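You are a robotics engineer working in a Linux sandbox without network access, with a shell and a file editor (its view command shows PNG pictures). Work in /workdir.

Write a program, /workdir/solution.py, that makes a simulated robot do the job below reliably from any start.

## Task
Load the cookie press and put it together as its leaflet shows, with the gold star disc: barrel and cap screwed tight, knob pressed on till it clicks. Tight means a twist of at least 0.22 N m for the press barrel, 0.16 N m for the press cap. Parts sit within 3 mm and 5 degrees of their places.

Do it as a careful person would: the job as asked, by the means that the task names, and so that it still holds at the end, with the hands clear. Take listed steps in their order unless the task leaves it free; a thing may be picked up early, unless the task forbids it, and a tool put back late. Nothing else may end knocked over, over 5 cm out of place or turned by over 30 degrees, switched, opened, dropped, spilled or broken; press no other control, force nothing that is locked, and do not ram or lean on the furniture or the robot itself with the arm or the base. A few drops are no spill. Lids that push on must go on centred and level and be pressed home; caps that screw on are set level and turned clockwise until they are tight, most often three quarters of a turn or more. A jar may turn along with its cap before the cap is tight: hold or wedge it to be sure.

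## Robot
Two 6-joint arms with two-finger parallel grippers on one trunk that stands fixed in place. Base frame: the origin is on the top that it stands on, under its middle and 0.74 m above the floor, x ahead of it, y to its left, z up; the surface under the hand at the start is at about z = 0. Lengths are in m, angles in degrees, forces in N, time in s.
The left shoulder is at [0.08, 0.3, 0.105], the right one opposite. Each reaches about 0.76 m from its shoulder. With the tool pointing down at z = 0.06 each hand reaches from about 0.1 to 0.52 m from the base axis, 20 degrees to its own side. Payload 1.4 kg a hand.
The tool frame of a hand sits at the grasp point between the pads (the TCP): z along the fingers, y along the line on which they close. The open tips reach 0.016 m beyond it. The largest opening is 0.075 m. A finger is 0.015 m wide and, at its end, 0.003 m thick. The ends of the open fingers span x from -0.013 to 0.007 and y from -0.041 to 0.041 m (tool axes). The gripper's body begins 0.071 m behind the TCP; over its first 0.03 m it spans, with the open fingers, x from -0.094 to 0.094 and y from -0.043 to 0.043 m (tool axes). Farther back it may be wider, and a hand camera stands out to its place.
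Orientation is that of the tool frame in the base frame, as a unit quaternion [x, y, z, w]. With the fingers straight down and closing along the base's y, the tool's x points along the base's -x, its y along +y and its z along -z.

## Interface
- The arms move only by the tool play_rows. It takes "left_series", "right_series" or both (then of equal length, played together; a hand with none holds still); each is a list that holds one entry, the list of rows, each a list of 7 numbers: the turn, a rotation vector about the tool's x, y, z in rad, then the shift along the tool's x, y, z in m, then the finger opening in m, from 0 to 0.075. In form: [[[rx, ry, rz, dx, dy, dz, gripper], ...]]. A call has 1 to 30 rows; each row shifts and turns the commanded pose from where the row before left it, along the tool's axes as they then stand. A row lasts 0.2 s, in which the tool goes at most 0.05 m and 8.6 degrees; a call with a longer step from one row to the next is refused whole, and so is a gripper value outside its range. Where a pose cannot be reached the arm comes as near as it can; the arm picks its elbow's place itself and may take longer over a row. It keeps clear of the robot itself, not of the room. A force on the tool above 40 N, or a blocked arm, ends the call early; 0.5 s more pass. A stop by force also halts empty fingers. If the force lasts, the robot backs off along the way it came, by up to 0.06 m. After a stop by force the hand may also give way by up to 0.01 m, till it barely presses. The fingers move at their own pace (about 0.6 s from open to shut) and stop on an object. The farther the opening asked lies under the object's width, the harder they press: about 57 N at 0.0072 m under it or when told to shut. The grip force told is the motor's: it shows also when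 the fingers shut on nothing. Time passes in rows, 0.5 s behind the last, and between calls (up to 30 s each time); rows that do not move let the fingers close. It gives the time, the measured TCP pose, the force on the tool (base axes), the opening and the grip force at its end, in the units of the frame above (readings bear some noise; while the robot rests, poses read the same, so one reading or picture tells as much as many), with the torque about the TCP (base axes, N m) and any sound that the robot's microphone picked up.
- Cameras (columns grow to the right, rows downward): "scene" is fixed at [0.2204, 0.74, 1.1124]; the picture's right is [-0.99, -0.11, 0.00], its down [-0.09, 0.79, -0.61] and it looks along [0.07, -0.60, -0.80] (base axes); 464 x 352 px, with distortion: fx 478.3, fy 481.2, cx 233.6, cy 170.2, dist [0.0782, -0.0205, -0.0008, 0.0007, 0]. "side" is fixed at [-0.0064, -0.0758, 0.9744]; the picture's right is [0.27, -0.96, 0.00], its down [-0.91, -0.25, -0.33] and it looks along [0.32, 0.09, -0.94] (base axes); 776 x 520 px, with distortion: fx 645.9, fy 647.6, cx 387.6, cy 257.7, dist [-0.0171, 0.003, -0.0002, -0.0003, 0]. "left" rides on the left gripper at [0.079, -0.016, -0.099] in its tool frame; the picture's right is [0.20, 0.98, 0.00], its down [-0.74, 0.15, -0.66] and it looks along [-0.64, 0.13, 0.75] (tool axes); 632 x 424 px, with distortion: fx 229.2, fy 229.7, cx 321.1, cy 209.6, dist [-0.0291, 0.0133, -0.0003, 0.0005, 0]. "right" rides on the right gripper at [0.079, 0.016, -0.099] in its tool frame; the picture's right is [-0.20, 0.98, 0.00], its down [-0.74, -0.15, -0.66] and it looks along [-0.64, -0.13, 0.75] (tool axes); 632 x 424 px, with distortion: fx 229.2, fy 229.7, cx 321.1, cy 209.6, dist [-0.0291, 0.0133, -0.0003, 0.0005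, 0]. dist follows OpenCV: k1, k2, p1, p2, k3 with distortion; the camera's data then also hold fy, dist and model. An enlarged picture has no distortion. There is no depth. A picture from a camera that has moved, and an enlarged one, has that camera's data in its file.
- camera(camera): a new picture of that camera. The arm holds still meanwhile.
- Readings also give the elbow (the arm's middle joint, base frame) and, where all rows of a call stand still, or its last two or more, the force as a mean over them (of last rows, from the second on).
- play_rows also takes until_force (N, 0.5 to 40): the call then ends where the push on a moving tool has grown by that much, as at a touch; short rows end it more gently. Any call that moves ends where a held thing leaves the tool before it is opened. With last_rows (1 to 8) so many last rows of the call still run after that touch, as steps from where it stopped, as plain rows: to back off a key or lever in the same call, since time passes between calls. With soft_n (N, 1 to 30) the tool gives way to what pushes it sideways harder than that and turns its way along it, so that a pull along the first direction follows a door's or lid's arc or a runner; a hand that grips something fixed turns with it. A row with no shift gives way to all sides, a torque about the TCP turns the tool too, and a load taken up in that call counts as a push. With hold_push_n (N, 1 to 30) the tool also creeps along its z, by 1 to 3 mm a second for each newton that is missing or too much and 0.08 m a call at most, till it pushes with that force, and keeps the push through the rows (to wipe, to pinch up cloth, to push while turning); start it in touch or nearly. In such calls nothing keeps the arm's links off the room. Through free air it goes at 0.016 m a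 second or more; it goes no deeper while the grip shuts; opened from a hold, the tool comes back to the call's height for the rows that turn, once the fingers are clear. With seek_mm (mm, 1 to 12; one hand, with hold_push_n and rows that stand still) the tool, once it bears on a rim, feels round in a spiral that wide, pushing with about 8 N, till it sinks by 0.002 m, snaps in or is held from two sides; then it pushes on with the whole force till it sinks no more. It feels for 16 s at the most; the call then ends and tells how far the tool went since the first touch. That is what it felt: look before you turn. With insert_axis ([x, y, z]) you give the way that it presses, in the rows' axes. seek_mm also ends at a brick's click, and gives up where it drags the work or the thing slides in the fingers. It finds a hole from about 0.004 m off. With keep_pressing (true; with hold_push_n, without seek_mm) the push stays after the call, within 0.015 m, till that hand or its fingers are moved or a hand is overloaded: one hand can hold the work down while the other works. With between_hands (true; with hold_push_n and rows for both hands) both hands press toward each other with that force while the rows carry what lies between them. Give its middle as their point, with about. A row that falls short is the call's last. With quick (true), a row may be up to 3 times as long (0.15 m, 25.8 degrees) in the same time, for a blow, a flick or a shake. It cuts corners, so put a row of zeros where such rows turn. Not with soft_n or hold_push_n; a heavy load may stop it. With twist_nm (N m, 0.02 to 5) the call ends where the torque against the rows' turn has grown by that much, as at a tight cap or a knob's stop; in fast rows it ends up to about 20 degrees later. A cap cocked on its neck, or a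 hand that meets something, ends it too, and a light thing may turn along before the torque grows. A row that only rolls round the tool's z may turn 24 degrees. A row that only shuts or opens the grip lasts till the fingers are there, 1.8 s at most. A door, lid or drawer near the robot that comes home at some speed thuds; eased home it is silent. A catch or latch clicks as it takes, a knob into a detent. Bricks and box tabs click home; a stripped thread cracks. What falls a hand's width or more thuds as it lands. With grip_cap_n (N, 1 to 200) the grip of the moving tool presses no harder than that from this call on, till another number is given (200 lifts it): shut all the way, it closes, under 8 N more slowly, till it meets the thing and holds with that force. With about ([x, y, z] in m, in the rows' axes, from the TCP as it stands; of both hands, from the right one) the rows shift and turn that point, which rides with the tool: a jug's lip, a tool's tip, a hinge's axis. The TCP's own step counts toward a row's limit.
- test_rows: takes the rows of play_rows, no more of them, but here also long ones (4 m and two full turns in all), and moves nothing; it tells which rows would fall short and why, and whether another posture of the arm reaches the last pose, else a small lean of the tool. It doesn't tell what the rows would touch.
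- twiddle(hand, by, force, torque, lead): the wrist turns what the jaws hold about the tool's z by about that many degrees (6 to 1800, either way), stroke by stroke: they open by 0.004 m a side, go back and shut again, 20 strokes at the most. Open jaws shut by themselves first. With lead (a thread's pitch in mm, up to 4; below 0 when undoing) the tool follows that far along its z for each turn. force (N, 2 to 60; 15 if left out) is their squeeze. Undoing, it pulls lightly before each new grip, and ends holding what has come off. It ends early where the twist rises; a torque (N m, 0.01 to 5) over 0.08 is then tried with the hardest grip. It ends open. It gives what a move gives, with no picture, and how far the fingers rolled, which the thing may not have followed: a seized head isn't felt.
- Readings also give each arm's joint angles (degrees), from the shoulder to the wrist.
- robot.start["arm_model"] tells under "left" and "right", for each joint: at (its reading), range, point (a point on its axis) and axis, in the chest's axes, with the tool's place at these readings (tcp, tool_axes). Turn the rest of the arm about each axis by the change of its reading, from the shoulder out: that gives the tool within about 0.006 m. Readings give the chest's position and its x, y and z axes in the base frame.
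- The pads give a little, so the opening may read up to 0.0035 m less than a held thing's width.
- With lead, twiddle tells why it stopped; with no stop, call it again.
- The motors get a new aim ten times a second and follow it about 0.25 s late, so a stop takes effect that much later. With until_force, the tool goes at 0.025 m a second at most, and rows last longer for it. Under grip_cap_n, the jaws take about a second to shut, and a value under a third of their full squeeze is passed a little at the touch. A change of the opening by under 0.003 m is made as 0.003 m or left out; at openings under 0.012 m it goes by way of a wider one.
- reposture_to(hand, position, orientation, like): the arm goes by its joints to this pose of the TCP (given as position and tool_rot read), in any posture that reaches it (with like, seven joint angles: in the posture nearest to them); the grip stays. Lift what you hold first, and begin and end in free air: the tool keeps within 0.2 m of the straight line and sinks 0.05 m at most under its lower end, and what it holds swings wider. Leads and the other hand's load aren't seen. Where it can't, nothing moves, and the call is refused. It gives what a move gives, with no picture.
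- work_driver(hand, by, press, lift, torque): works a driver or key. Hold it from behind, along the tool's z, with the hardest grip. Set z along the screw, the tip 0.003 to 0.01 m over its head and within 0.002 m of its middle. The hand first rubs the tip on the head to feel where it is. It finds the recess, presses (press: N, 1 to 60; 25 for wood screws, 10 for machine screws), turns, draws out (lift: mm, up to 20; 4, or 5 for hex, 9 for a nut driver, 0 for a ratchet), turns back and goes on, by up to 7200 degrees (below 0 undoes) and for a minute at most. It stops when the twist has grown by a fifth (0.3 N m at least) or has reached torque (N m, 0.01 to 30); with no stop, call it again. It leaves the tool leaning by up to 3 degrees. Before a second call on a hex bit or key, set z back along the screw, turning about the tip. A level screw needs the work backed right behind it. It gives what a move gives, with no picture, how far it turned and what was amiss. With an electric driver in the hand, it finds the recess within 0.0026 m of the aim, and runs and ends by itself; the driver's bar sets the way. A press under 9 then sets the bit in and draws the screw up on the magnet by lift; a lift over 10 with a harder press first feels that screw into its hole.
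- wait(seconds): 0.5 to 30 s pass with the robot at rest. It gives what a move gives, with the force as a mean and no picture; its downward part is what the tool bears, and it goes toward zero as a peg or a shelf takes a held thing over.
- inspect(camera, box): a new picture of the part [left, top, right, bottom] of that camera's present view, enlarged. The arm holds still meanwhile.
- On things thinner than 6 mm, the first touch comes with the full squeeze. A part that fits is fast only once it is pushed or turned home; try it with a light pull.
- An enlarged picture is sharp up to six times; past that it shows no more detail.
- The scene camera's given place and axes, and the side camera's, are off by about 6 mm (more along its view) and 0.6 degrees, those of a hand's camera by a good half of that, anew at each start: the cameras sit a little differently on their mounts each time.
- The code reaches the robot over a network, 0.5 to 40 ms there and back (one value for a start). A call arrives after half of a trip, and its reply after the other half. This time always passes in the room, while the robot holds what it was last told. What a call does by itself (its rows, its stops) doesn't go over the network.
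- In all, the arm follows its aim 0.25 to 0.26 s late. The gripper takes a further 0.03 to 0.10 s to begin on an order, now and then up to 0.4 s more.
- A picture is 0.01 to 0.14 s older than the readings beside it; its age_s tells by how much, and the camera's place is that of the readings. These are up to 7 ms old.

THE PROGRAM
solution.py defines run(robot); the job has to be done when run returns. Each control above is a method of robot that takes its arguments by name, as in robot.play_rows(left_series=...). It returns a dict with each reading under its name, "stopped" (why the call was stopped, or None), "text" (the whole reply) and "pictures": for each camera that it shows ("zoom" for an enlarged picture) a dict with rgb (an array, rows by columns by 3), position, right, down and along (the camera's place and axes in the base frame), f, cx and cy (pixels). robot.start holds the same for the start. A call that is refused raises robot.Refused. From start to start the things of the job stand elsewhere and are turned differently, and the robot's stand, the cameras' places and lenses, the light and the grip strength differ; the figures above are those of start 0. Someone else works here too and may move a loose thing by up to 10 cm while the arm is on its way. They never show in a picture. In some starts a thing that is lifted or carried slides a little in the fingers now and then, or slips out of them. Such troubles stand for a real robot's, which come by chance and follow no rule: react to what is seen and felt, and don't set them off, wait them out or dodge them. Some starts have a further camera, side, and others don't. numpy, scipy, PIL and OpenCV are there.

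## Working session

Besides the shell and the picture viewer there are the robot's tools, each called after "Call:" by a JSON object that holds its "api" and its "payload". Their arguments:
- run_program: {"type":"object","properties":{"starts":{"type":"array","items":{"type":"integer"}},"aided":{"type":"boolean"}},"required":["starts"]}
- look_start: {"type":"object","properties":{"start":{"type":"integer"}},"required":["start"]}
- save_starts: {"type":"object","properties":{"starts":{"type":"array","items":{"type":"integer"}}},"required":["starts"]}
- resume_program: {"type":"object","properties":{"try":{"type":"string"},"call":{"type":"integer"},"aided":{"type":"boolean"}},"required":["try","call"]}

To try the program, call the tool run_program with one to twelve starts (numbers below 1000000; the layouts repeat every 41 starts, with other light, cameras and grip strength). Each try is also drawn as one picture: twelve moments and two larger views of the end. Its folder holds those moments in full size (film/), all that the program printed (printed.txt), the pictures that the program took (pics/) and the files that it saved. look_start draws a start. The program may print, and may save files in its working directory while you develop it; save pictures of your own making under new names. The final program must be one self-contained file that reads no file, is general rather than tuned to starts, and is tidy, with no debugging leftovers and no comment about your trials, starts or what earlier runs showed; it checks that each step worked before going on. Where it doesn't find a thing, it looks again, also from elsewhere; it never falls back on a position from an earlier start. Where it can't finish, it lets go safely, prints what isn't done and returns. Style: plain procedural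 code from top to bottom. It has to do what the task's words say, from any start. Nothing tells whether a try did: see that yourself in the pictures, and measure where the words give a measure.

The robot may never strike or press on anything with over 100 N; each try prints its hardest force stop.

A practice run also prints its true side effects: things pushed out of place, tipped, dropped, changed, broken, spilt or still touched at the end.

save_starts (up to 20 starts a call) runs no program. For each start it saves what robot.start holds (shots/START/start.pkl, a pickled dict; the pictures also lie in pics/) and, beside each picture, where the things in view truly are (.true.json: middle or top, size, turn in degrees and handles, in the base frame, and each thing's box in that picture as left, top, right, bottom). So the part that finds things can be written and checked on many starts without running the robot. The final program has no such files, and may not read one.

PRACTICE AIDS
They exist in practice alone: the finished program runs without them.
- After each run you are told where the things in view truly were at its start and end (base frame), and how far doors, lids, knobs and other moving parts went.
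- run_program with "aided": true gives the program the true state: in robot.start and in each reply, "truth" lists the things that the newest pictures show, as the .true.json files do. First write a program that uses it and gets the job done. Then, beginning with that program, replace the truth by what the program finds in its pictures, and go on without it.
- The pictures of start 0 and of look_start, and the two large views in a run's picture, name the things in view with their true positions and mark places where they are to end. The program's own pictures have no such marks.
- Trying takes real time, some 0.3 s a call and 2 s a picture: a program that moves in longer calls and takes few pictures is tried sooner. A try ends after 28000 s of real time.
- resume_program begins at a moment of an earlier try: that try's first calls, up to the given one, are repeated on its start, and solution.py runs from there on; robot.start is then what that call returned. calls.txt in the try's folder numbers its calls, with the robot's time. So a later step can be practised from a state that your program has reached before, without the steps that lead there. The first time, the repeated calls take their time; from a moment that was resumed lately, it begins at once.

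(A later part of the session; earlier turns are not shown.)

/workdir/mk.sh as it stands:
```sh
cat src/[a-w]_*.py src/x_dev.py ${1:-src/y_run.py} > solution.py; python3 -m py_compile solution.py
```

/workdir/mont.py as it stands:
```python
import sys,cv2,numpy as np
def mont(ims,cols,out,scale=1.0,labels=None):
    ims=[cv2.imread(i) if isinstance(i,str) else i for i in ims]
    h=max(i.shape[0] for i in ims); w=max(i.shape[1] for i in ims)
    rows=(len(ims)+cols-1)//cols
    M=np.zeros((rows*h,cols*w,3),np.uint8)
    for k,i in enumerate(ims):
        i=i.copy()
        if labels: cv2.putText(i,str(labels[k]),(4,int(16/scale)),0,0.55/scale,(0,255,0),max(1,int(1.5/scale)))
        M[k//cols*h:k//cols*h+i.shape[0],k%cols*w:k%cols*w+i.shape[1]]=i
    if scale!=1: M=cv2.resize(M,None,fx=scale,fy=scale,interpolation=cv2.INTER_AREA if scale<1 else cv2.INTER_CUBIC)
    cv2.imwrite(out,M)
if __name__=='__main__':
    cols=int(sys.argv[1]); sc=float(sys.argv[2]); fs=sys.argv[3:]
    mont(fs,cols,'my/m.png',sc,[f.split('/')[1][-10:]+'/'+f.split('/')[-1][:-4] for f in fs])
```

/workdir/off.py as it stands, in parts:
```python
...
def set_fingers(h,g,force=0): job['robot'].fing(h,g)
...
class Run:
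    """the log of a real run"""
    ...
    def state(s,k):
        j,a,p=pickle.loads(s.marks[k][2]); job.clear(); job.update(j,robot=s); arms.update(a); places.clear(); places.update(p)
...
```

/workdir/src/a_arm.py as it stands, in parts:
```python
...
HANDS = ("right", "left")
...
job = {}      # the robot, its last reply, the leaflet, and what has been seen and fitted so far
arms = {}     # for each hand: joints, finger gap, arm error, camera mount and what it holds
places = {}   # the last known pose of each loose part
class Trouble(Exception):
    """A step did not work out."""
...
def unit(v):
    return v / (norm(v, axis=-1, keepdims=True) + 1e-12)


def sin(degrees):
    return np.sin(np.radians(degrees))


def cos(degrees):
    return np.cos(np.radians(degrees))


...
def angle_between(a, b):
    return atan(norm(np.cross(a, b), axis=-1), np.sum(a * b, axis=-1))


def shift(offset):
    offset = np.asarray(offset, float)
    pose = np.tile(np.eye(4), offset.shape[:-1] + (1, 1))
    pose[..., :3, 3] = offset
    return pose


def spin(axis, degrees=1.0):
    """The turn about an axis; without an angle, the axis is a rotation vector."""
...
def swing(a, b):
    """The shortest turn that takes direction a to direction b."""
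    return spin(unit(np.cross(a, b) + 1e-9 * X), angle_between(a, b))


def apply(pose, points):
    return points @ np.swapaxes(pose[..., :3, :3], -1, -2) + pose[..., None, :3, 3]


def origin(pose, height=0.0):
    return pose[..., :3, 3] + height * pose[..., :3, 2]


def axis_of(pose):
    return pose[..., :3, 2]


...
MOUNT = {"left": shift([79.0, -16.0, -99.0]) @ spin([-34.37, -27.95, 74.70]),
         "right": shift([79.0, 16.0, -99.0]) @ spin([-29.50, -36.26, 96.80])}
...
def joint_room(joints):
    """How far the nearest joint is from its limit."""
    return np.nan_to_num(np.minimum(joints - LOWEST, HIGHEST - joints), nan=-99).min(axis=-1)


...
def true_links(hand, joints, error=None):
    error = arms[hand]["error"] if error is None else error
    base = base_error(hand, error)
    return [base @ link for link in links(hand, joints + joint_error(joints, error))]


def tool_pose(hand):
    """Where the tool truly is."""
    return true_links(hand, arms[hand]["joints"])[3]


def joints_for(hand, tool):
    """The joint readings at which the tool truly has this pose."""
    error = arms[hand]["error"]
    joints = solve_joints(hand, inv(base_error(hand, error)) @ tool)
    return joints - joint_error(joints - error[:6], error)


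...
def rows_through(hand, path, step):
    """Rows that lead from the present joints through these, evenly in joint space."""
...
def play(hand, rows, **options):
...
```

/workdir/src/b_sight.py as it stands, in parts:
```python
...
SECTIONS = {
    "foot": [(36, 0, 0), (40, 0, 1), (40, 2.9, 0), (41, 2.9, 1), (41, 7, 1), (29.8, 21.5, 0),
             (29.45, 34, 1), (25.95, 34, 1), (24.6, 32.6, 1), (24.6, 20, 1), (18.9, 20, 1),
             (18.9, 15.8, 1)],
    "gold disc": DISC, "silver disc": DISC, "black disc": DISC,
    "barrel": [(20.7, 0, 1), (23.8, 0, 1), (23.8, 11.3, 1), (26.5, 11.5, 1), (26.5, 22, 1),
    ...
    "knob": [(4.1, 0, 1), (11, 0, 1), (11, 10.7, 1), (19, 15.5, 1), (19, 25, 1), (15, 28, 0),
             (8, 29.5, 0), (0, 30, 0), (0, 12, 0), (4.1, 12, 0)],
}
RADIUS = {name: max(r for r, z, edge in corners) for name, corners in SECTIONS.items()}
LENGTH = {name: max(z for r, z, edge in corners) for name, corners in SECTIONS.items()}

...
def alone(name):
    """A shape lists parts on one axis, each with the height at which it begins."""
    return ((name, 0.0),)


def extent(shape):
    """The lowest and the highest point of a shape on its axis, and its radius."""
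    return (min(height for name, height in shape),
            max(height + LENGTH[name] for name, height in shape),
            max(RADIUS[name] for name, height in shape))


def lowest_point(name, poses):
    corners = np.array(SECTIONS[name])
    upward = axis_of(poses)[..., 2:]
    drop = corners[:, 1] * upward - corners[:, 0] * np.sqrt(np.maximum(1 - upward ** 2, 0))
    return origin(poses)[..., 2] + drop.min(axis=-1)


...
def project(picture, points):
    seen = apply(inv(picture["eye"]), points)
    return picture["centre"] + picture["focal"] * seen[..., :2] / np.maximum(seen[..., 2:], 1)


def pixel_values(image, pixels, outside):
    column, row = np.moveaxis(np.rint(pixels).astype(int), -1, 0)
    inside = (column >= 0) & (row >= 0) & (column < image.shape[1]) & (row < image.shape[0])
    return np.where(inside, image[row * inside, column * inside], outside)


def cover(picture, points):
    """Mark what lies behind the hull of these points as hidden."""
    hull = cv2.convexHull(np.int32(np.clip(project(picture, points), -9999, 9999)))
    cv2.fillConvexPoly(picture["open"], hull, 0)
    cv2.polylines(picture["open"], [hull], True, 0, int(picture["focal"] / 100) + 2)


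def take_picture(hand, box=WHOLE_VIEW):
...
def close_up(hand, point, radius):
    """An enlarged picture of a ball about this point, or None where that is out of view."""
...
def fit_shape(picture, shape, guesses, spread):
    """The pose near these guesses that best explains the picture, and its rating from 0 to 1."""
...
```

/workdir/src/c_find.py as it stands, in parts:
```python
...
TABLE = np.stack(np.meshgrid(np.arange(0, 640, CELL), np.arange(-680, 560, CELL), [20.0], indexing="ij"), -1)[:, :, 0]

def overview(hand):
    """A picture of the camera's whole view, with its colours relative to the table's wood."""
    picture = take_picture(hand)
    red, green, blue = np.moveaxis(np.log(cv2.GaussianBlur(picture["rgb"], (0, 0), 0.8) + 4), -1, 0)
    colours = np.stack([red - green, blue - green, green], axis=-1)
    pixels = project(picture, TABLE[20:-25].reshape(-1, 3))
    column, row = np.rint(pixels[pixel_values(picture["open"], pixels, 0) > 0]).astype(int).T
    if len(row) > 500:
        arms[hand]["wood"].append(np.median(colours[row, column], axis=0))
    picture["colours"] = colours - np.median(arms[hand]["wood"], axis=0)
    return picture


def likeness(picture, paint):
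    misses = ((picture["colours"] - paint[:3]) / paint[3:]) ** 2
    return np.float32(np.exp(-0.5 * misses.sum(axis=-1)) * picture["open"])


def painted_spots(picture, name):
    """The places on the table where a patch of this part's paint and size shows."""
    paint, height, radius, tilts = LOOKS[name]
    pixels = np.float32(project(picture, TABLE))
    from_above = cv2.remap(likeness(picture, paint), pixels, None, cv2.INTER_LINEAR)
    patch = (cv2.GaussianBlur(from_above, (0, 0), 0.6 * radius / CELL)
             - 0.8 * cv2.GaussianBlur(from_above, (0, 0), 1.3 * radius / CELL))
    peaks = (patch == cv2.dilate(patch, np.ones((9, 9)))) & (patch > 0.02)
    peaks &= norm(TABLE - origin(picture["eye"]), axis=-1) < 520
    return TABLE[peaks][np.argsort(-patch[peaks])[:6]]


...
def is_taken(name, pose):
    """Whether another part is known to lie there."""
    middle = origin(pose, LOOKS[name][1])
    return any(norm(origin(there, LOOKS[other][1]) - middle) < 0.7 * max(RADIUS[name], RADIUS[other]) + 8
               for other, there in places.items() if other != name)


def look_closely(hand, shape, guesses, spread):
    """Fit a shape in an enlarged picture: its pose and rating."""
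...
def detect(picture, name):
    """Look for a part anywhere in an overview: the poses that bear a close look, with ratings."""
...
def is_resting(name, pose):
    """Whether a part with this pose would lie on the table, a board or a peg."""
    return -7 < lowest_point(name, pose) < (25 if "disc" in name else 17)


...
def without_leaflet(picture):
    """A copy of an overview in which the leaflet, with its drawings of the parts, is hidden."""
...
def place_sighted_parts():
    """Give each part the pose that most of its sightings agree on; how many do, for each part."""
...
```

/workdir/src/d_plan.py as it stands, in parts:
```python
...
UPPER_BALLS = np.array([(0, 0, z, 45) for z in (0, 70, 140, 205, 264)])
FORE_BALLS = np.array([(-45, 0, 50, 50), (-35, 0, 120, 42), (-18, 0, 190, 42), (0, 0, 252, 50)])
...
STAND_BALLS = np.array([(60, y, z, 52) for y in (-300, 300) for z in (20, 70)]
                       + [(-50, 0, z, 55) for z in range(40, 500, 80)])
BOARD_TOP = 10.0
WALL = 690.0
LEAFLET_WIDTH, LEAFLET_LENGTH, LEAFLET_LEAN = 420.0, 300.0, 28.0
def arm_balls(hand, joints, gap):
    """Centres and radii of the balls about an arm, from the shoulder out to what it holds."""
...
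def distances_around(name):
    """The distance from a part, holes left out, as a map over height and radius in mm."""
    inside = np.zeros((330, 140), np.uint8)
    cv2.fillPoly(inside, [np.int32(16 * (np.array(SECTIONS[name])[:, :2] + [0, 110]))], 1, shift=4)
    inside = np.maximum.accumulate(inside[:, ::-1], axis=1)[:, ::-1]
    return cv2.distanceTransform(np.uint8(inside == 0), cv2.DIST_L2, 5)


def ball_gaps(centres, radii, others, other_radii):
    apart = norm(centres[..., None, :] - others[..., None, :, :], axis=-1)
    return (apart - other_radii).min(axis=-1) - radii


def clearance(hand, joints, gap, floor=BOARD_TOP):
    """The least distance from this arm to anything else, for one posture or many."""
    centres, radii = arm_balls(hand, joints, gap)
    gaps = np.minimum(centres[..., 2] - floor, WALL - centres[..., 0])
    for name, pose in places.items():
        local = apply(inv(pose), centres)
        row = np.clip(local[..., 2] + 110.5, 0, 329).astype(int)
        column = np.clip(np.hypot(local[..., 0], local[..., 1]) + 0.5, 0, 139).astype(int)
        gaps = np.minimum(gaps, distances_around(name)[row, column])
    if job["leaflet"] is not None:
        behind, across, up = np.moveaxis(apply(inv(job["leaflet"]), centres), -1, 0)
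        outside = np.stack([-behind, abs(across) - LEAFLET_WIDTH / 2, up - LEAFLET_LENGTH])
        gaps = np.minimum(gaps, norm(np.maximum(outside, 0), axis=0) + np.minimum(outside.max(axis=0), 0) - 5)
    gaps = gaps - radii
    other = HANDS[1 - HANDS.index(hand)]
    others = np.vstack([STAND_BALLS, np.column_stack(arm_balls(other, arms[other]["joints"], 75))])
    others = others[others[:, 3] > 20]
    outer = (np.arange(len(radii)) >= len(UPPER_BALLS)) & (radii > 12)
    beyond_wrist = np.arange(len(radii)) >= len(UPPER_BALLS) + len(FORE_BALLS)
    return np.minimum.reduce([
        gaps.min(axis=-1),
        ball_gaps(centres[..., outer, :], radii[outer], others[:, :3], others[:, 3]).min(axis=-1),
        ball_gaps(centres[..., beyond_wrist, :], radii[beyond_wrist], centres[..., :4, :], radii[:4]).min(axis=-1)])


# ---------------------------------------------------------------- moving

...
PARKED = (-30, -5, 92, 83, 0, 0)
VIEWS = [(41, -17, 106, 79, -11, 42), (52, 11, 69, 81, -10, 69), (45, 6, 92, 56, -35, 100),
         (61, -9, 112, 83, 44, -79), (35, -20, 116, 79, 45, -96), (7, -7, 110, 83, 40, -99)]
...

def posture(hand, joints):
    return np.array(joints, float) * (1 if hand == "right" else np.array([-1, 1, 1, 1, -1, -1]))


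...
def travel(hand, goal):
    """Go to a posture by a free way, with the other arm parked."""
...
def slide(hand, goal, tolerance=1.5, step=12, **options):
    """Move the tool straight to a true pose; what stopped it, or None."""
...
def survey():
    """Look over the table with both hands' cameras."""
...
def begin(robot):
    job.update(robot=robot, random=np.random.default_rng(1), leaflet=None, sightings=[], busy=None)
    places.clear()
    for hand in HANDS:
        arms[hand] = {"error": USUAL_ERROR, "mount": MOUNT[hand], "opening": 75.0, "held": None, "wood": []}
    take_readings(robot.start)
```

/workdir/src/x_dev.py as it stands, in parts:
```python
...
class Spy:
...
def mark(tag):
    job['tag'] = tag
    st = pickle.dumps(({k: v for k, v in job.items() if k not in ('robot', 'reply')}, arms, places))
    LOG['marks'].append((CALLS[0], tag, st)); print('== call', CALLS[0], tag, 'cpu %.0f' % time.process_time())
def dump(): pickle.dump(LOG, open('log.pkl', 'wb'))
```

```bash
cd /workdir && python3 - <<'E'
s=open('src/c_find.py').read()
a=s.index('def overview('); b=s.index('def painted_spots(')
s=s[:a]+'''def overview(hand):
    """A picture of the camera's whole view, with the colour of the table's wood to go by."""
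    picture = take_picture(hand)
    picture["logs"] = np.log(cv2.GaussianBlur(picture["rgb"], (0, 0), 0.8) + 4)
    pixels = project(picture, TABLE[20:-25].reshape(-1, 3))
    column, row = np.rint(pixels[pixel_values(picture["open"], pixels, 0) > 0]).astype(int).T
    if len(row) > 500:
        red, green, blue = picture["logs"][row, column].T
        arms[hand]["wood"].append(np.median([red - green, blue - green, green], axis=1))
    picture["wood"] = np.median(arms[hand]["wood"], axis=0)
    return picture


def likeness(picture, paint):
    """How well each pixel matches a paint; an overexposed channel may be brighter than it reads."""
    reddish, bluish, level = paint[:3] + picture["wood"]
    red, green, blue = np.moveaxis(picture["logs"], -1, 0)
    green = np.where(green > np.log(252), np.maximum(green, blue - bluish), green)
    red = np.where(red > np.log(252), np.maximum(red, green + reddish), red)
    misses = np.stack([red - green - reddish, blue - green - bluish, green - level], axis=-1) / paint[3:]
    return np.float32(np.exp(-0.5 * (misses ** 2).sum(axis=-1)) * picture["open"])


'''+s[b:]
open('src/c_find.py','w').write(s)
s=open('src/d_plan.py').read()
a=s.index('def clearance('); b=s.index('# ---------------------------------------------------------------- moving')
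s=s[:a]+'''def room_around(hand, joints, gap, floor=BOARD_TOP):
    """The distance from each ball of this arm to anything else, for one posture or many."""
    centres, radii = arm_balls(hand, joints, gap)
    room = np.minimum(centres[..., 2] - floor, WALL - centres[..., 0])
    for name, pose in places.items():
        local = apply(inv(pose), centres)
        row = np.clip(local[..., 2] + 110.5, 0, 329).astype(int)
        column = np.clip(np.hypot(local[..., 0], local[..., 1]) + 0.5, 0, 139).astype(int)
        room = np.minimum(room, distances_around(name)[row, column])
    if job["leaflet"] is not None:
        behind, across, up = np.moveaxis(apply(inv(job["leaflet"]), centres), -1, 0)
        outside = np.stack([-behind, abs(across) - LEAFLET_WIDTH / 2, up - LEAFLET_LENGTH]) - 6
        room = np.minimum(room, norm(np.maximum(outside, 0), axis=0) + np.minimum(outside.max(axis=0), 0))
    other = other_hand(hand)
    others = np.vstack([STAND_BALLS, np.column_stack(arm_balls(other, posture(other, PARKED), 75))])
    others = others[others[:, 3] > 30]
    number = np.arange(len(radii))
    for mine, balls, sizes in (
            ((number >= len(UPPER_BALLS)) & (radii > 12), others[:, :3], others[:, 3]),
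            ((number >= len(UPPER_BALLS) + len(FORE_BALLS)) & (radii > 12), centres[..., :4, :], radii[:4])):
        apart = norm(centres[..., mine, None, :] - balls[..., None, :, :], axis=-1) - sizes
        room[..., mine] = np.minimum(room[..., mine], apart.min(axis=-1))
    return room - radii


def clearance(hand, joints, gap):
    return room_around(hand, joints, gap).min(axis=-1)


'''+s[b:]
a=s.index('def ball_gaps('); b=s.index('def room_around(')
s=s[:a]+s[b:]
s=s.replace("other = HANDS[1 - HANDS.index(hand)]\n    if job","other = other_hand(hand)\n    if job")
s=s.replace('''def posture(hand, joints):''','''def other_hand(hand):
    return HANDS[1 - HANDS.index(hand)]


def posture(hand, joints):''')
s=s.replace('sightings=[], busy=None)','sightings=[], busy=None,\n               stack=[("foot", 0.0)])')
open('src/d_plan.py','w').write(s)
s=open('src/b_sight.py').read()
s=s.replace('''(0, 12, 0), (4.1, 12, 0)],
''','''(0, 12, 0), (4.1, 12, 0)],
    "mouth": [(20.7, 0, 0), (23.8, 0, 1), (23.8, 12, 1), (22, 12, 1), (20.7, 10.7, 1)],
    "rod": [(0, 0, 0), (5.5, 0, 0), (5.5, 20, 1), (3.75, 20, 0), (3.75, 31, 1), (0, 31, 0)],
''')
open('src/b_sight.py','w').write(s)
E
cat > src/e_act.py <<'E'


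# ---------------------------------------------------------------- picking up

# For each part: the heights at which it may be gripped, its width there, and the squeeze in N.
GRIPS = {
    "gold disc": ((8.5, 10), 45.6, 20),
    "barrel": ((72, 82), 47, 25),
    "brown dough": ((20, 22, 15), 39, 3.5),
    "cream dough": ((20, 22, 15), 39, 3.5),
    "pink dough": ((20, 22, 15), 39, 3.5),
    "plunger": ((58, 48, 32), 11, 30),
    "cap": ((12, 14), 56.9, 30),
    "collar": ((12, 14), 26, 20),
    "knob": ((20, 22, 24), 38, 45),
}
EITHER_WAY_UP = ("gold disc", "brown dough", "cream dough", "pink dough", "collar")
PAD = 8.0          # from the tool's origin to the middle of the pads
STAND_OFF = 45.0   # how far back the hand stands to look before and after it grips
LEANS = np.array([-60, -52, -45, -38, -30, -20, -10, 0, 10, 17, 24, 31, 38, 45, 52, 60, 68])
ROLLS = np.arange(0.0, 360.0, 10.0)


def opening_for(name):
    return min(75.0, GRIPS[name][1] + 18)


def grasp_poses(height, leans):
    """The tool in a part's frame, with the pads at this height and leaning about their line."""
    return shift(height * Z) @ spin(Y, 180.0 - leans) @ shift(-PAD * Z)


def posture_costs(hand, stages, gap, floor):
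    """What it costs to pass through these tool poses, listed stage by stage; infinite if it can't."""
    joints = joints_for(hand, np.array(stages))
    slack = np.minimum(joint_room(joints), np.nan_to_num(joints[..., 2]) - 30).min(axis=0)
    costs = np.full(slack.shape, np.inf)
    usable = slack > 4
    if usable.any():
        joints = joints[:, usable]
        room = room_around(hand, joints, gap, floor).min(axis=0)
        awkward = ((joints[0] - [0, 20, 90, 55, 0, 0]) / [120, 70, 90, 110, 70, 130]) ** 2
        costs[usable] = np.where(room.min(axis=-1) > 0, np.exp(-room / 6).sum(axis=-1) / 2
                                 + 8 / slack[usable] + awkward.sum(axis=-1), np.inf)
    return costs


def pick_costs(hand, name, picks):
    floor = BOARD_TOP if lowest_point(name, places[name]) > BOARD_TOP - 3 else 0.0
    stages = [picks, picks @ shift(-STAND_OFF * Z), shift(STAND_OFF * Z) @ picks]
    tips = origin(picks, 16)[..., 2] - 7 * abs(picks[..., 2, 0]) - GRIPS[name][1] / 2 * abs(picks[..., 2, 1])
    return (posture_costs(hand, stages, opening_for(name), floor) + 3 * (tips < BOARD_TOP + 1.5)
            + 6 * picks[..., 2, 1] ** 2 + job["spoilt"].get((hand, name), 0) * job["random"].uniform(0, 3, tips.shape))


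def plan_grasp(name, goals, goal_costs, rise, floor):
    """The best hand, grasp and goal for taking a part to one of these poses, or None."""
    poses = [places[name]]
    if name in EITHER_WAY_UP:
        poses.append(places[name] @ shift(LENGTH[name] * Z) @ spin(X, 180))
    poses = np.concatenate([pose @ spin(Z, ROLLS) for pose in poses if axis_of(pose)[2] > -0.5 or len(poses) == 1])
    best, plan = np.inf, None
    for hand in HANDS:
        for rank, height in enumerate(GRIPS[name][0]):
            grasps = grasp_poses(height, LEANS)
            picks = pick_costs(hand, name, poses @ grasps[:, None])
            possible = np.isfinite(picks).any(axis=1)
            if not possible.any():
                continue
            grasps, picks, puts = grasps[possible], picks[possible], goals @ grasps[possible, None]
            stages = [puts, puts @ shift(-STAND_OFF * Z), shift(rise * Z) @ puts]
            puts = posture_costs(hand, stages, opening_for(name), floor) + goal_costs
            costs = picks.min(axis=1) + puts.min(axis=1) + ((LEANS[possible] - 22) / 40) ** 2 + rank
            k = costs.argmin()
            if costs[k] < best:
                best, plan = costs[k], (hand, poses[picks[k].argmin()], grasps[k], goals[puts[k].argmin()])
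    print("  plan", name, plan and (plan[0], joints_for(plan[0], plan[1] @ plan[2]).round(), joints_for(plan[0], plan[3] @ plan[2]).round(), round(angle_between(axis_of(plan[2]), -Z))), round(best, 1))  # DEV
    return plan


def nearest_like(pose, reference):
    """The same pose of a round part, rolled about its axis to be as near the reference as can be."""
    return shift(origin(pose)) @ swing(axis_of(reference), axis_of(pose)) @ shift(-origin(reference)) @ reference


def search(name, first_hand):
    """Find a part again: from where this hand is, then from the views over the table."""
    last = origin(places.pop(name)) if name in places else np.array([330.0, 0.0, 0.0])
    views = [(hand, posture(hand, view)) for hand in HANDS for view in VIEWS]
    eyes = [true_links(hand, joints)[3] @ MOUNT[hand] @ spin(X, 20) for hand, joints in views]
    order = np.argsort([angle_between(axis_of(eye), last - origin(eye)) + norm(last - origin(eye)) / 8 for eye in eyes])
    best, best_rating = None, 0.0
    for hand, joints in [(first_hand, None)] + [views[k] for k in order]:
        if joints is not None:
            if clearance(hand, joints, arms[hand]["gap"]) < 15:
                continue
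            travel(hand, joints)
        for pose, rating in detect(without_leaflet(overview(hand)), name):
            if rating > best_rating and is_resting(name, pose) and not is_taken(name, pose):
                best, best_rating = pose, rating
        if best_rating > 0.62:
            break
    if best is None:
        raise Trouble(f"the {name} is nowhere to be seen")
    places[name] = best


def look_at_held(hand, spread):
    """Measure how the part sits in the fingers; it is trouble if it no longer does."""
    name, grasp = arms[hand]["held"]
    if abs(arms[hand]["gap"] + 1.5 - GRIPS[name][1]) > 4.5:
        raise Trouble(f"the {name} is not in the fingers")
    pose, rating = look_closely(hand, alone(name), tool_pose(hand) @ grasp, spread)
    print("  held", name, round(rating, 2), origin(inv(tool_pose(hand)) @ pose), axis_of(inv(tool_pose(hand)) @ pose), "was", origin(grasp), "gap", arms[hand]["gap"])  # DEV
    if rating > 0.4:
        arms[hand]["held"] = name, nearest_like(inv(tool_pose(hand)) @ pose, grasp)
    return tool_pose(hand) @ arms[hand]["held"][1]


def pick_up(name, hand, pose, grasp):
    """Grip a part as planned and lift it; False if it is no longer where the plan had it."""
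    travel(hand, joints_for(hand, pose @ grasp @ shift(-STAND_OFF * Z)))
    set_fingers(hand, opening_for(name))
    for spread, distance in (((4, 6), 24), ((2, 3), 0)):
        seen, rating = look_closely(hand, alone(name), pose, spread)
        print("  see", name, round(rating, 2), origin(seen) - origin(pose), round(angle_between(axis_of(seen), axis_of(pose)), 1))  # DEV
        if rating < 0.48:
            slide(hand, pose @ grasp @ shift(-1.5 * STAND_OFF * Z), 5)
            search(name, hand)
            return False
        places[name] = seen = nearest_like(seen, pose)
        if norm(origin(seen) - origin(pose)) > 12 or angle_between(axis_of(seen), axis_of(pose)) > 12:
            return False
        pose = seen
        if slide(hand, pose @ grasp @ shift(-distance * Z), 1.0, until_force=15):
            raise Trouble(f"the fingers met something on the way to the {name}")
    set_fingers(hand, 0, GRIPS[name][2])
    arms[hand]["held"] = name, inv(tool_pose(hand)) @ places.pop(name)
    slide(hand, shift(STAND_OFF * Z) @ tool_pose(hand), 4)
    look_at_held(hand, (2, 5))
    return True


def let_go(hand):
    """Open the fingers and draw back from the part."""
    name, grasp = arms[hand]["held"]
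    places[name], arms[hand]["held"] = tool_pose(hand) @ grasp, None
    set_fingers(hand, GRIPS[name][1] + 3, GRIPS[name][2])
    set_fingers(hand, opening_for(name))
    slide(hand, tool_pose(hand) @ shift(-STAND_OFF * Z), 4)


# ---------------------------------------------------------------- building the press

# The leaflet's steps: the part, the height of its seat, the height at which it first meets the
# press, and the pieces of the press that it is aimed by.
STEPS = [
    ("gold disc", 20, 34, (("foot", 0),)),
    ("barrel", 24, 34, (("foot", 0),)),
    ("brown dough", 24, 129, (("mouth", 117),)),
    ("cream dough", 48, 129, (("mouth", 117),)),
    ("pink dough", 72, 129, (("mouth", 117),)),
    ("plunger", 96, 129, (("mouth", 117),)),
    ("cap", 117, 179, (("mouth", 117), ("rod", 148))),
    ("collar", 133, 179, (("cap", 117), ("rod", 148))),
    ("knob", 168, 179, (("cap", 117), ("collar", 133), ("rod", 148))),
]


def set_press(pose):
    for name, height in job["stack"]:
        places[name] = shift(origin(pose) + height * Z)


def look_at_press(hand, shape, spread):
    """Measure where the press stands from some pieces of it; its pose and the rating."""
    low, high, radius = extent(shape)
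    picture = close_up(hand, origin(places["foot"], (low + high) / 2), np.hypot(radius, (high - low) / 2) + 2 * spread + 4)
    if picture is None:
        return places["foot"], 0.0
    if arms[hand]["held"]:
        name, grasp = arms[hand]["held"]
        for r, z, edge in [(RADIUS[name], 0, 0)]:
            rings = [(r * cos(a), r * sin(a), z) for r, z, edge in SECTIONS[name] for a in range(0, 360, 20)]
        cover(picture, apply(tool_pose(hand) @ grasp, np.array(rings)))
    return fit_shape(picture, shape, places["foot"], (spread, 0.7))


def aim(hand, shape, level, tolerance, spread=2.0):
    """Bring the held part onto the press's axis, with its lower face at this height."""
    for attempt in range(6):
        held = look_at_held(hand, (1, 1.5))
        press, rating = look_at_press(hand, shape, spread)
        if rating < 0.35:
            raise Trouble("the press is not where it was")
        top = extent(shape)[1]
        set_press(shift(origin(press, top) - top * Z))
        axis = unit(axis_of(press) + Z)
        error = origin(press, top) + (level - top) * axis - origin(held)
        print("  aim", level, round(rating, 2), error, round(angle_between(axis_of(held), axis), 2), "press", origin(places["foot"]), np.degrees(axis_of(press)[:2]))  # DEV
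        goal = shift(origin(held) + error) @ swing(axis_of(held), axis) @ shift(-origin(held)) @ tool_pose(hand)
        if norm(error[:2]) < tolerance and abs(error[2]) < 2 and angle_between(axis_of(held), axis) < 1:
            break
        slide(hand, goal, 0.4)
        spread = 1.0
    return goal


def lower(hand, start, depth, force):
    """Go straight down from a pose in short steps, till this depth or a touch; how far it got."""
    for down in np.linspace(0, depth, int(depth / 3) + 2)[1:]:
        reply = play(hand, rows_through(hand, [joints_for(hand, shift(-down * Z) @ start)], 3), until_force=force)
        reached = origin(start)[2] - origin(tool_pose(hand))[2]
        print("  lower %.1f %.1f" % (down, reached), (origin(tool_pose(hand)) - origin(start))[:2], reply[hand + "_ft_force"], reply["stopped"])  # DEV
        if reply["stopped"] or reached < down - 4:
            break
    return reached


def fetch(name, seat, mouth):
    """Pick a part up and bring it over the press; the hand that holds it."""
    for _ in range(4):
        if name not in places:
            search(name, job["busy"])
        lowest = max(seat, mouth - 4) if name not in ("cap", "collar", "plunger") else seat + 3
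        goals = shift(origin(places["foot"]) + (lowest + 6 * (name == "gold disc") + 2) * Z) @ spin(Z, ROLLS)
        plan = plan_grasp(name, goals, 0, mouth + 25 - lowest, BOARD_TOP)
        if plan is None:
            raise Trouble(f"no hand can take the {name}")
        hand, pose, grasp, goal = plan
        if pick_up(name, hand, pose, grasp):
            hover = shift((mouth + 22 - origin(goal)[2] + origin(places["foot"])[2]) * Z) @ goal
            travel(hand, joints_for(hand, hover @ inv(arms[hand]["held"][1])))
            return hand
    raise Trouble(f"the {name} could not be picked up")


def finger_reach(hand):
    """The height, on the held part's axis, of the lowest corner of the fingers."""
    tips = np.array([(x, 0, 16) for x in (-7, 7)])
    return apply(inv(arms[hand]["held"][1]), tips)[:, 2].min()
E
sed -i 's/stack=\[("foot", 0.0)\])/stack=[("foot", 0.0)], spoilt={})/' src/d_plan.py
cat > src/y_run.py <<'E'
def run(robot):
    begin(Spy(robot))
    try:
        survey(); print({k:int(v) for k,v in place_sighted_parts().items()}); set_press(places['foot']); mark('surveyed')
        name,seat,mouth,shape=STEPS[0]
        hand=fetch(name,seat,mouth); aim(hand,shape,mouth+12,1.5,4); g=aim(hand,shape,mouth+5,0.7)
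        lower(hand,g,5+finger_reach(hand)-1,10); let_go(hand); job['stack'].append((name,seat)); set_press(places['foot']); overview(hand); mark('disc')
        name,seat,mouth,shape=STEPS[1]
        hand=fetch(name,seat,mouth); aim(hand,shape,mouth+12,1.5,4); g=aim(hand,shape,mouth+3,0.6); mark('barrel over')
        lower(hand,g,16,10); mark('barrel down'); look_at_held(hand,(1,1)); let_go(hand); overview(hand); print(look_closely(hand,alone('barrel'),places['barrel'],(1,1))); mark('barrel')
    except Exception: print(traceback.format_exc())
    dump()
E
sh mk.sh
cat > t10.py <<'E'
exec(open('/workdir/off.py').read())
for d in ('012_start3','012_start30'):
  R=Run(d); R.state(0); job.update(stack=[("foot",0.)],spoilt={}); set_press(places['foot'])
  for name,seat,mouth,shape in STEPS:
    t=time.time(); lowest = max(seat, mouth - 4) if name not in ("cap", "collar", "plunger") else seat + 3
    goals = shift(origin(places["foot"]) + (lowest + 6 * (name == "gold disc") + 2) * Z) @ spin(Z, ROLLS)
    plan_grasp(name, goals, 0, mouth + 25 - lowest, BOARD_TOP); job['stack'].append((name,seat)); set_press(places['foot'])
  print(time.time()-t)
E
python3 t10.py
```

```text
  plan gold disc ('left', array([-27.,  -1., 126.,  39.,   0.,   7.]), array([-53.,  16., 102.,  45.,  -1.,  -2.]), 17) 2.8
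  plan barrel ('right', array([  56.,   -0.,  126.,   61.,  -29., -106.]), array([ 30.,  21., 109.,  49., -59.,  91.]), 60) 11.6
  plan brown dough ('left', array([ -1.,  21., 104.,  32.,  -4.,  -5.]), array([-52.,   8.,  90.,  58.,  -2.,  -2.]), 24) 5.5
  plan cream dough ('left', array([ -7., -13., 137.,  34.,   8.,  21.]), array([-52.,   8.,  90.,  58.,  -2.,  -2.]), 24) 3.0
  plan pink dough ('right', array([75., 48., 62., 29.,  1.,  3.]), array([ 53.,  -2., 105.,  37., -10., -11.]), 38) 3.3
  plan plunger ('left', array([-69.,  23.,  91.,  37.,   0.,   0.]), array([-51.,   1.,  96.,  52.,   4.,   8.]), 31) 3.0
  plan cap ('left', array([-63.,  42.,  72.,  36.,  -4.,  -6.]), array([-51.,   1., 102.,  46.,   4.,   8.]), 31) 3.5
  plan collar ('right', array([ 13., -14., 139.,  32., -13., -30.]), array([56., 10., 86., 57., -1., -1.]), 24) 4.2
  plan knob ('right', array([ -7., -10., 137.,  31., -24., -49.]), array([56.,  5., 82., 59., -1., -1.]), 31) 4.8
0.1607348918914795
  plan gold disc ('left', array([-27.,  -1., 126.,  39.,   0.,   7.]), array([-53.,  16., 102.,  45.,  -1.,  -2.]), 17) 2.8
  plan barrel ('right', array([  56.,   -0.,  126.,   61.,  -29., -106.]), array([ 30.,  21., 109.,  49., -59.,  91.]), 60) 11.6
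  plan brown dough ('left', array([ -1.,  21., 104.,  32.,  -4.,  -5.]), array([-52.,   8.,  90.,  58.,  -2.,  -2.]), 24) 5.5
  plan cream dough ('left', array([ -7., -13., 137.,  34.,   8.,  21.]), array([-52.,   8.,  90.,  58.,  -2.,  -2.]), 24) 3.0
  plan pink dough ('right', array([75., 48., 62., 29.,  1.,  3.]), array([ 53.,  -2., 105.,  37., -10., -11.]), 38) 3.3
  plan plunger ('left', array([-69.,  23.,  91.,  37.,   0.,   0.]), array([-51.,   1.,  96.,  52.,   4.,   8.]), 31) 3.0
  plan cap ('left', array([-63.,  42.,  72.,  36.,  -4.,  -6.]), array([-51.,   1., 102.,  46.,   4.,   8.]), 31) 3.5
  plan collar ('right', array([ 13., -14., 139.,  32., -13., -30.]), array([56., 10., 86., 57., -1., -1.]), 24) 4.2
  plan knob ('right', array([ -7., -10., 137.,  31., -24., -49.]), array([56.,  5., 82., 59., -1., -1.]), 31) 4.8
0.15837764739990234
```

```bash
cd /workdir && ls && wc -l src/*.py && cat mk.sh && cat src/a_arm.py
```

```text
__pycache__
a3.py
a4.py
cal1.py
cal2.py
cal3.py
cal4.py
cover.py
e1.py
e2.py
e3.py
e4.py
e5.py
emap.py
fing.py
fing2.py
fit0.py
lib0.py
mk.sh
mont.py
my
off.py
pics
runs
shape1.py
shape2.py
shots
solution.py
src
start0
t1.py
t10.py
t2.py
t3.py
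t4.py
t5.py
t6.py
t7.py
t8.py
t9.py
tab.py
tab2.py
truth.pkl
  216 src/a_arm.py
  313 src/b_sight.py
  237 src/c_find.py
  199 src/d_plan.py
  241 src/e_act.py
   26 src/x_dev.py
   12 src/y_run.py
 1244 total
cat src/[a-w]_*.py src/x_dev.py ${1:-src/y_run.py} > solution.py; python3 -m py_compile solution.py
"""Load the cookie press and put it together.

Lengths are in mm and angles in degrees; a pose is a 4x4 matrix. A part's pose has its origin in
the middle of the face that ends up lowest, and its z along the part's axis.
"""
from functools import lru_cache

import cv2
import numpy as np
from numpy.linalg import inv, norm
from scipy.optimize import least_squares
from scipy.sparse.csgraph import dijkstra
from scipy.spatial.transform import Rotation

X, Y, Z = np.eye(3)
HANDS = ("right", "left")
SIDE = {"right": -1, "left": 1}

job = {}      # the robot, its last reply, the leaflet, and what has been seen and fitted so far
arms = {}     # for each hand: joints, finger gap, arm error, camera mount and what it holds
places = {}   # the last known pose of each loose part


class Trouble(Exception):
    """A step did not work out."""


# ---------------------------------------------------------------- geometry

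def unit(v):
    return v / (norm(v, axis=-1, keepdims=True) + 1e-12)


def sin(degrees):
    return np.sin(np.radians(degrees))


def cos(degrees):
    return np.cos(np.radians(degrees))


def atan(y, x):
    return np.degrees(np.arctan2(y, x))


def angle_between(a, b):
    return atan(norm(np.cross(a, b), axis=-1), np.sum(a * b, axis=-1))


def shift(offset):
    offset = np.asarray(offset, float)
    pose = np.tile(np.eye(4), offset.shape[:-1] + (1, 1))
    pose[..., :3, 3] = offset
    return pose


def spin(axis, degrees=1.0):
    """The turn about an axis; without an angle, the axis is a rotation vector."""
    vector = np.asarray(axis, float) * np.radians(degrees)[..., None]
    pose = shift(0 * vector)
    turns = Rotation.from_rotvec(vector.reshape(-1, 3)).as_matrix()
    pose[..., :3, :3] = turns.reshape(vector.shape + (3,))
    return pose


def turn_of(pose):
    return Rotation.from_matrix(pose[..., :3, :3]).as_rotvec(degrees=True)


def swing(a, b):
    """The shortest turn that takes direction a to direction b."""
    return spin(unit(np.cross(a, b) + 1e-9 * X), angle_between(a, b))


def apply(pose, points):
    return points @ np.swapaxes(pose[..., :3, :3], -1, -2) + pose[..., None, :3, 3]


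def origin(pose, height=0.0):
    return pose[..., :3, 3] + height * pose[..., :3, 2]


def axis_of(pose):
    return pose[..., :3, 2]


# ---------------------------------------------------------------- the arms

UPPER_ARM, FOREARM, FOREARM_BEND, WRIST_LINK = 264.0, 252.3, 13.76, 74.0
TOOL = np.array([44.0, 0.0, 166.3])
LOWEST = np.array([-148.0, -88.0, 2.0, -88.0, -88.0, -118.0])
HIGHEST = np.array([148.0, 118.0, 175.0, 88.0, 88.0, 118.0])
# An arm's error: six joint offsets, the lean of its base about x and y, and a shift.
USUAL_ERROR = np.array([0.0, 0.45, 0.4, 0.0, 0.0, 0.0, 0.0, -1.0, 0.0, 0.0, 3.0])
ERROR_SPREAD = np.array([0.5, 0.4, 0.5, 3.0, 1.5, 1.5, 0.2, 0.3, 3.0, 3.0, 3.0])
MOUNT = {"left": shift([79.0, -16.0, -99.0]) @ spin([-34.37, -27.95, 74.70]),
         "right": shift([79.0, 16.0, -99.0]) @ spin([-29.50, -36.26, 96.80])}


def base_of(hand):
    return np.array([60.0, 300.0 * SIDE[hand], 105.0])


def links(hand, joints):
    """The poses of upper arm, forearm, wrist link and tool, as the joints read."""
    q = np.moveaxis(np.asarray(joints, float), -1, 0)
    upper = shift(base_of(hand)) @ spin(Z, q[0]) @ shift(20 * X) @ spin(Y, q[1])
    fore = upper @ shift(UPPER_ARM * Z) @ spin(Y, q[2] - FOREARM_BEND)
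    wrist = fore @ shift(FOREARM * Z) @ spin(Y, q[3] + FOREARM_BEND)
    tool = wrist @ shift(WRIST_LINK * Z) @ spin(X, q[4]) @ spin(Z, q[5]) @ shift(TOOL)
    return upper, fore, wrist, tool


def solve_joints(hand, tool):
    """The joints at which the tool reads this pose; NaN out of reach."""
    centre = origin(tool @ shift(-TOOL)) - base_of(hand)
    yaw = atan(centre[..., 1], centre[..., 0])
    along = axis_of(spin(Z, -yaw) @ tool)
    pitch = atan(along[..., 0], along[..., 2]) % 360
    side = -atan(along[..., 1], np.hypot(along[..., 0], along[..., 2]))
    rest = spin(X, -side) @ spin(Y, -pitch) @ spin(Z, -yaw) @ tool
    out = norm(centre[..., :2], axis=-1) - 20 - WRIST_LINK * sin(pitch)
    up = centre[..., 2] - WRIST_LINK * cos(pitch)
    fold = (out ** 2 + up ** 2 - UPPER_ARM ** 2 - FOREARM ** 2) / (2 * UPPER_ARM * FOREARM)
    bend = np.degrees(np.arccos(np.where(abs(fold) < 1, fold, np.nan)))
    shoulder = atan(out, up) - atan(FOREARM * sin(bend), UPPER_ARM + FOREARM * fold)
    elbow = bend + FOREARM_BEND
    roll = atan(rest[..., 1, 0], rest[..., 0, 0])
    return np.stack([yaw, shoulder, elbow, pitch - shoulder - elbow, side, roll], axis=-1)


def joint_room(joints):
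    """How far the nearest joint is from its limit."""
    return np.nan_to_num(np.minimum(joints - LOWEST, HIGHEST - joints), nan=-99).min(axis=-1)


def joint_error(joints, error):
    """The joints' offsets, and the sag of the wrist under the gripper's weight."""
    sag = np.zeros(np.shape(joints))
    sag[..., 3] = 0.95 * sin(joints[..., 1:4].sum(axis=-1))
    sag[..., 4] = -0.84 * sin(joints[..., 4])
    return error[:6] + sag


def base_error(hand, error):
    """The arm is zeroed in its rest pose, so there only the error's shift remains."""
    rest = shift([400.0, 300.0 * SIDE[hand], 120.0]) @ spin(Y, 180)
    joints = solve_joints(hand, rest)
    lean = spin([error[6], error[7], 0.0])
    reached = lean @ links(hand, joints + joint_error(joints, error))[3]
    return shift(origin(rest) - origin(reached) + error[8:]) @ lean


def true_links(hand, joints, error=None):
    error = arms[hand]["error"] if error is None else error
    base = base_error(hand, error)
    return [base @ link for link in links(hand, joints + joint_error(joints, error))]


def tool_pose(hand):
    """Where the tool truly is."""
    return true_links(hand, arms[hand]["joints"])[3]


def joints_for(hand, tool):
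    """The joint readings at which the tool truly has this pose."""
    error = arms[hand]["error"]
    joints = solve_joints(hand, inv(base_error(hand, error)) @ tool)
    return joints - joint_error(joints - error[:6], error)


def take_readings(reply):
    job["reply"] = reply
    for hand in HANDS:
        tool = shift(1000 * np.array(reply[hand + "_position"]))
        tool[:3, :3] = Rotation.from_quat(reply[hand + "_tool_rot"]).as_matrix()
        arms[hand]["joints"] = solve_joints(hand, tool)
        arms[hand]["gap"] = 1000 * reply[hand + "_finger_gap"]
    return reply


def rows_through(hand, path, step):
    """Rows that lead from the present joints through these, evenly in joint space."""
    rows = []
    for start, end in zip([arms[hand]["joints"], *path], path):
        count = 1
        while True:
            poses = links(hand, np.linspace(start, end, count + 1))[3]
            moves = inv(poses[:-1]) @ poses[1:]
            excess = max(norm(origin(moves), axis=1).max() / step,
                         norm(turn_of(moves), axis=1).max() / 8)
            if excess <= 1:
                break
            count = max(count + 1, int(count * excess))
        opening = np.full(count, arms[hand]["opening"] / 1000)
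        rows += np.c_[np.radians(turn_of(moves)), origin(moves) / 1000, opening].tolist()
    return rows


def play(hand, rows, **options):
    for first in range(0, len(rows), 30):
        series = {hand + "_series": [rows[first:first + 30]]}
        reply = take_readings(job["robot"].play_rows(**series, **options))
        if reply["stopped"]:
            break
    return reply


def still_rows(hand, count):
    return [[0.0] * 6 + [arms[hand]["opening"] / 1000]] * count


def set_fingers(hand, opening, force=200):
    arms[hand]["opening"] = float(np.clip(opening, 0, 75))
    play(hand, still_rows(hand, 1), grip_cap_n=force)
    return play(hand, still_rows(hand, 2))
```

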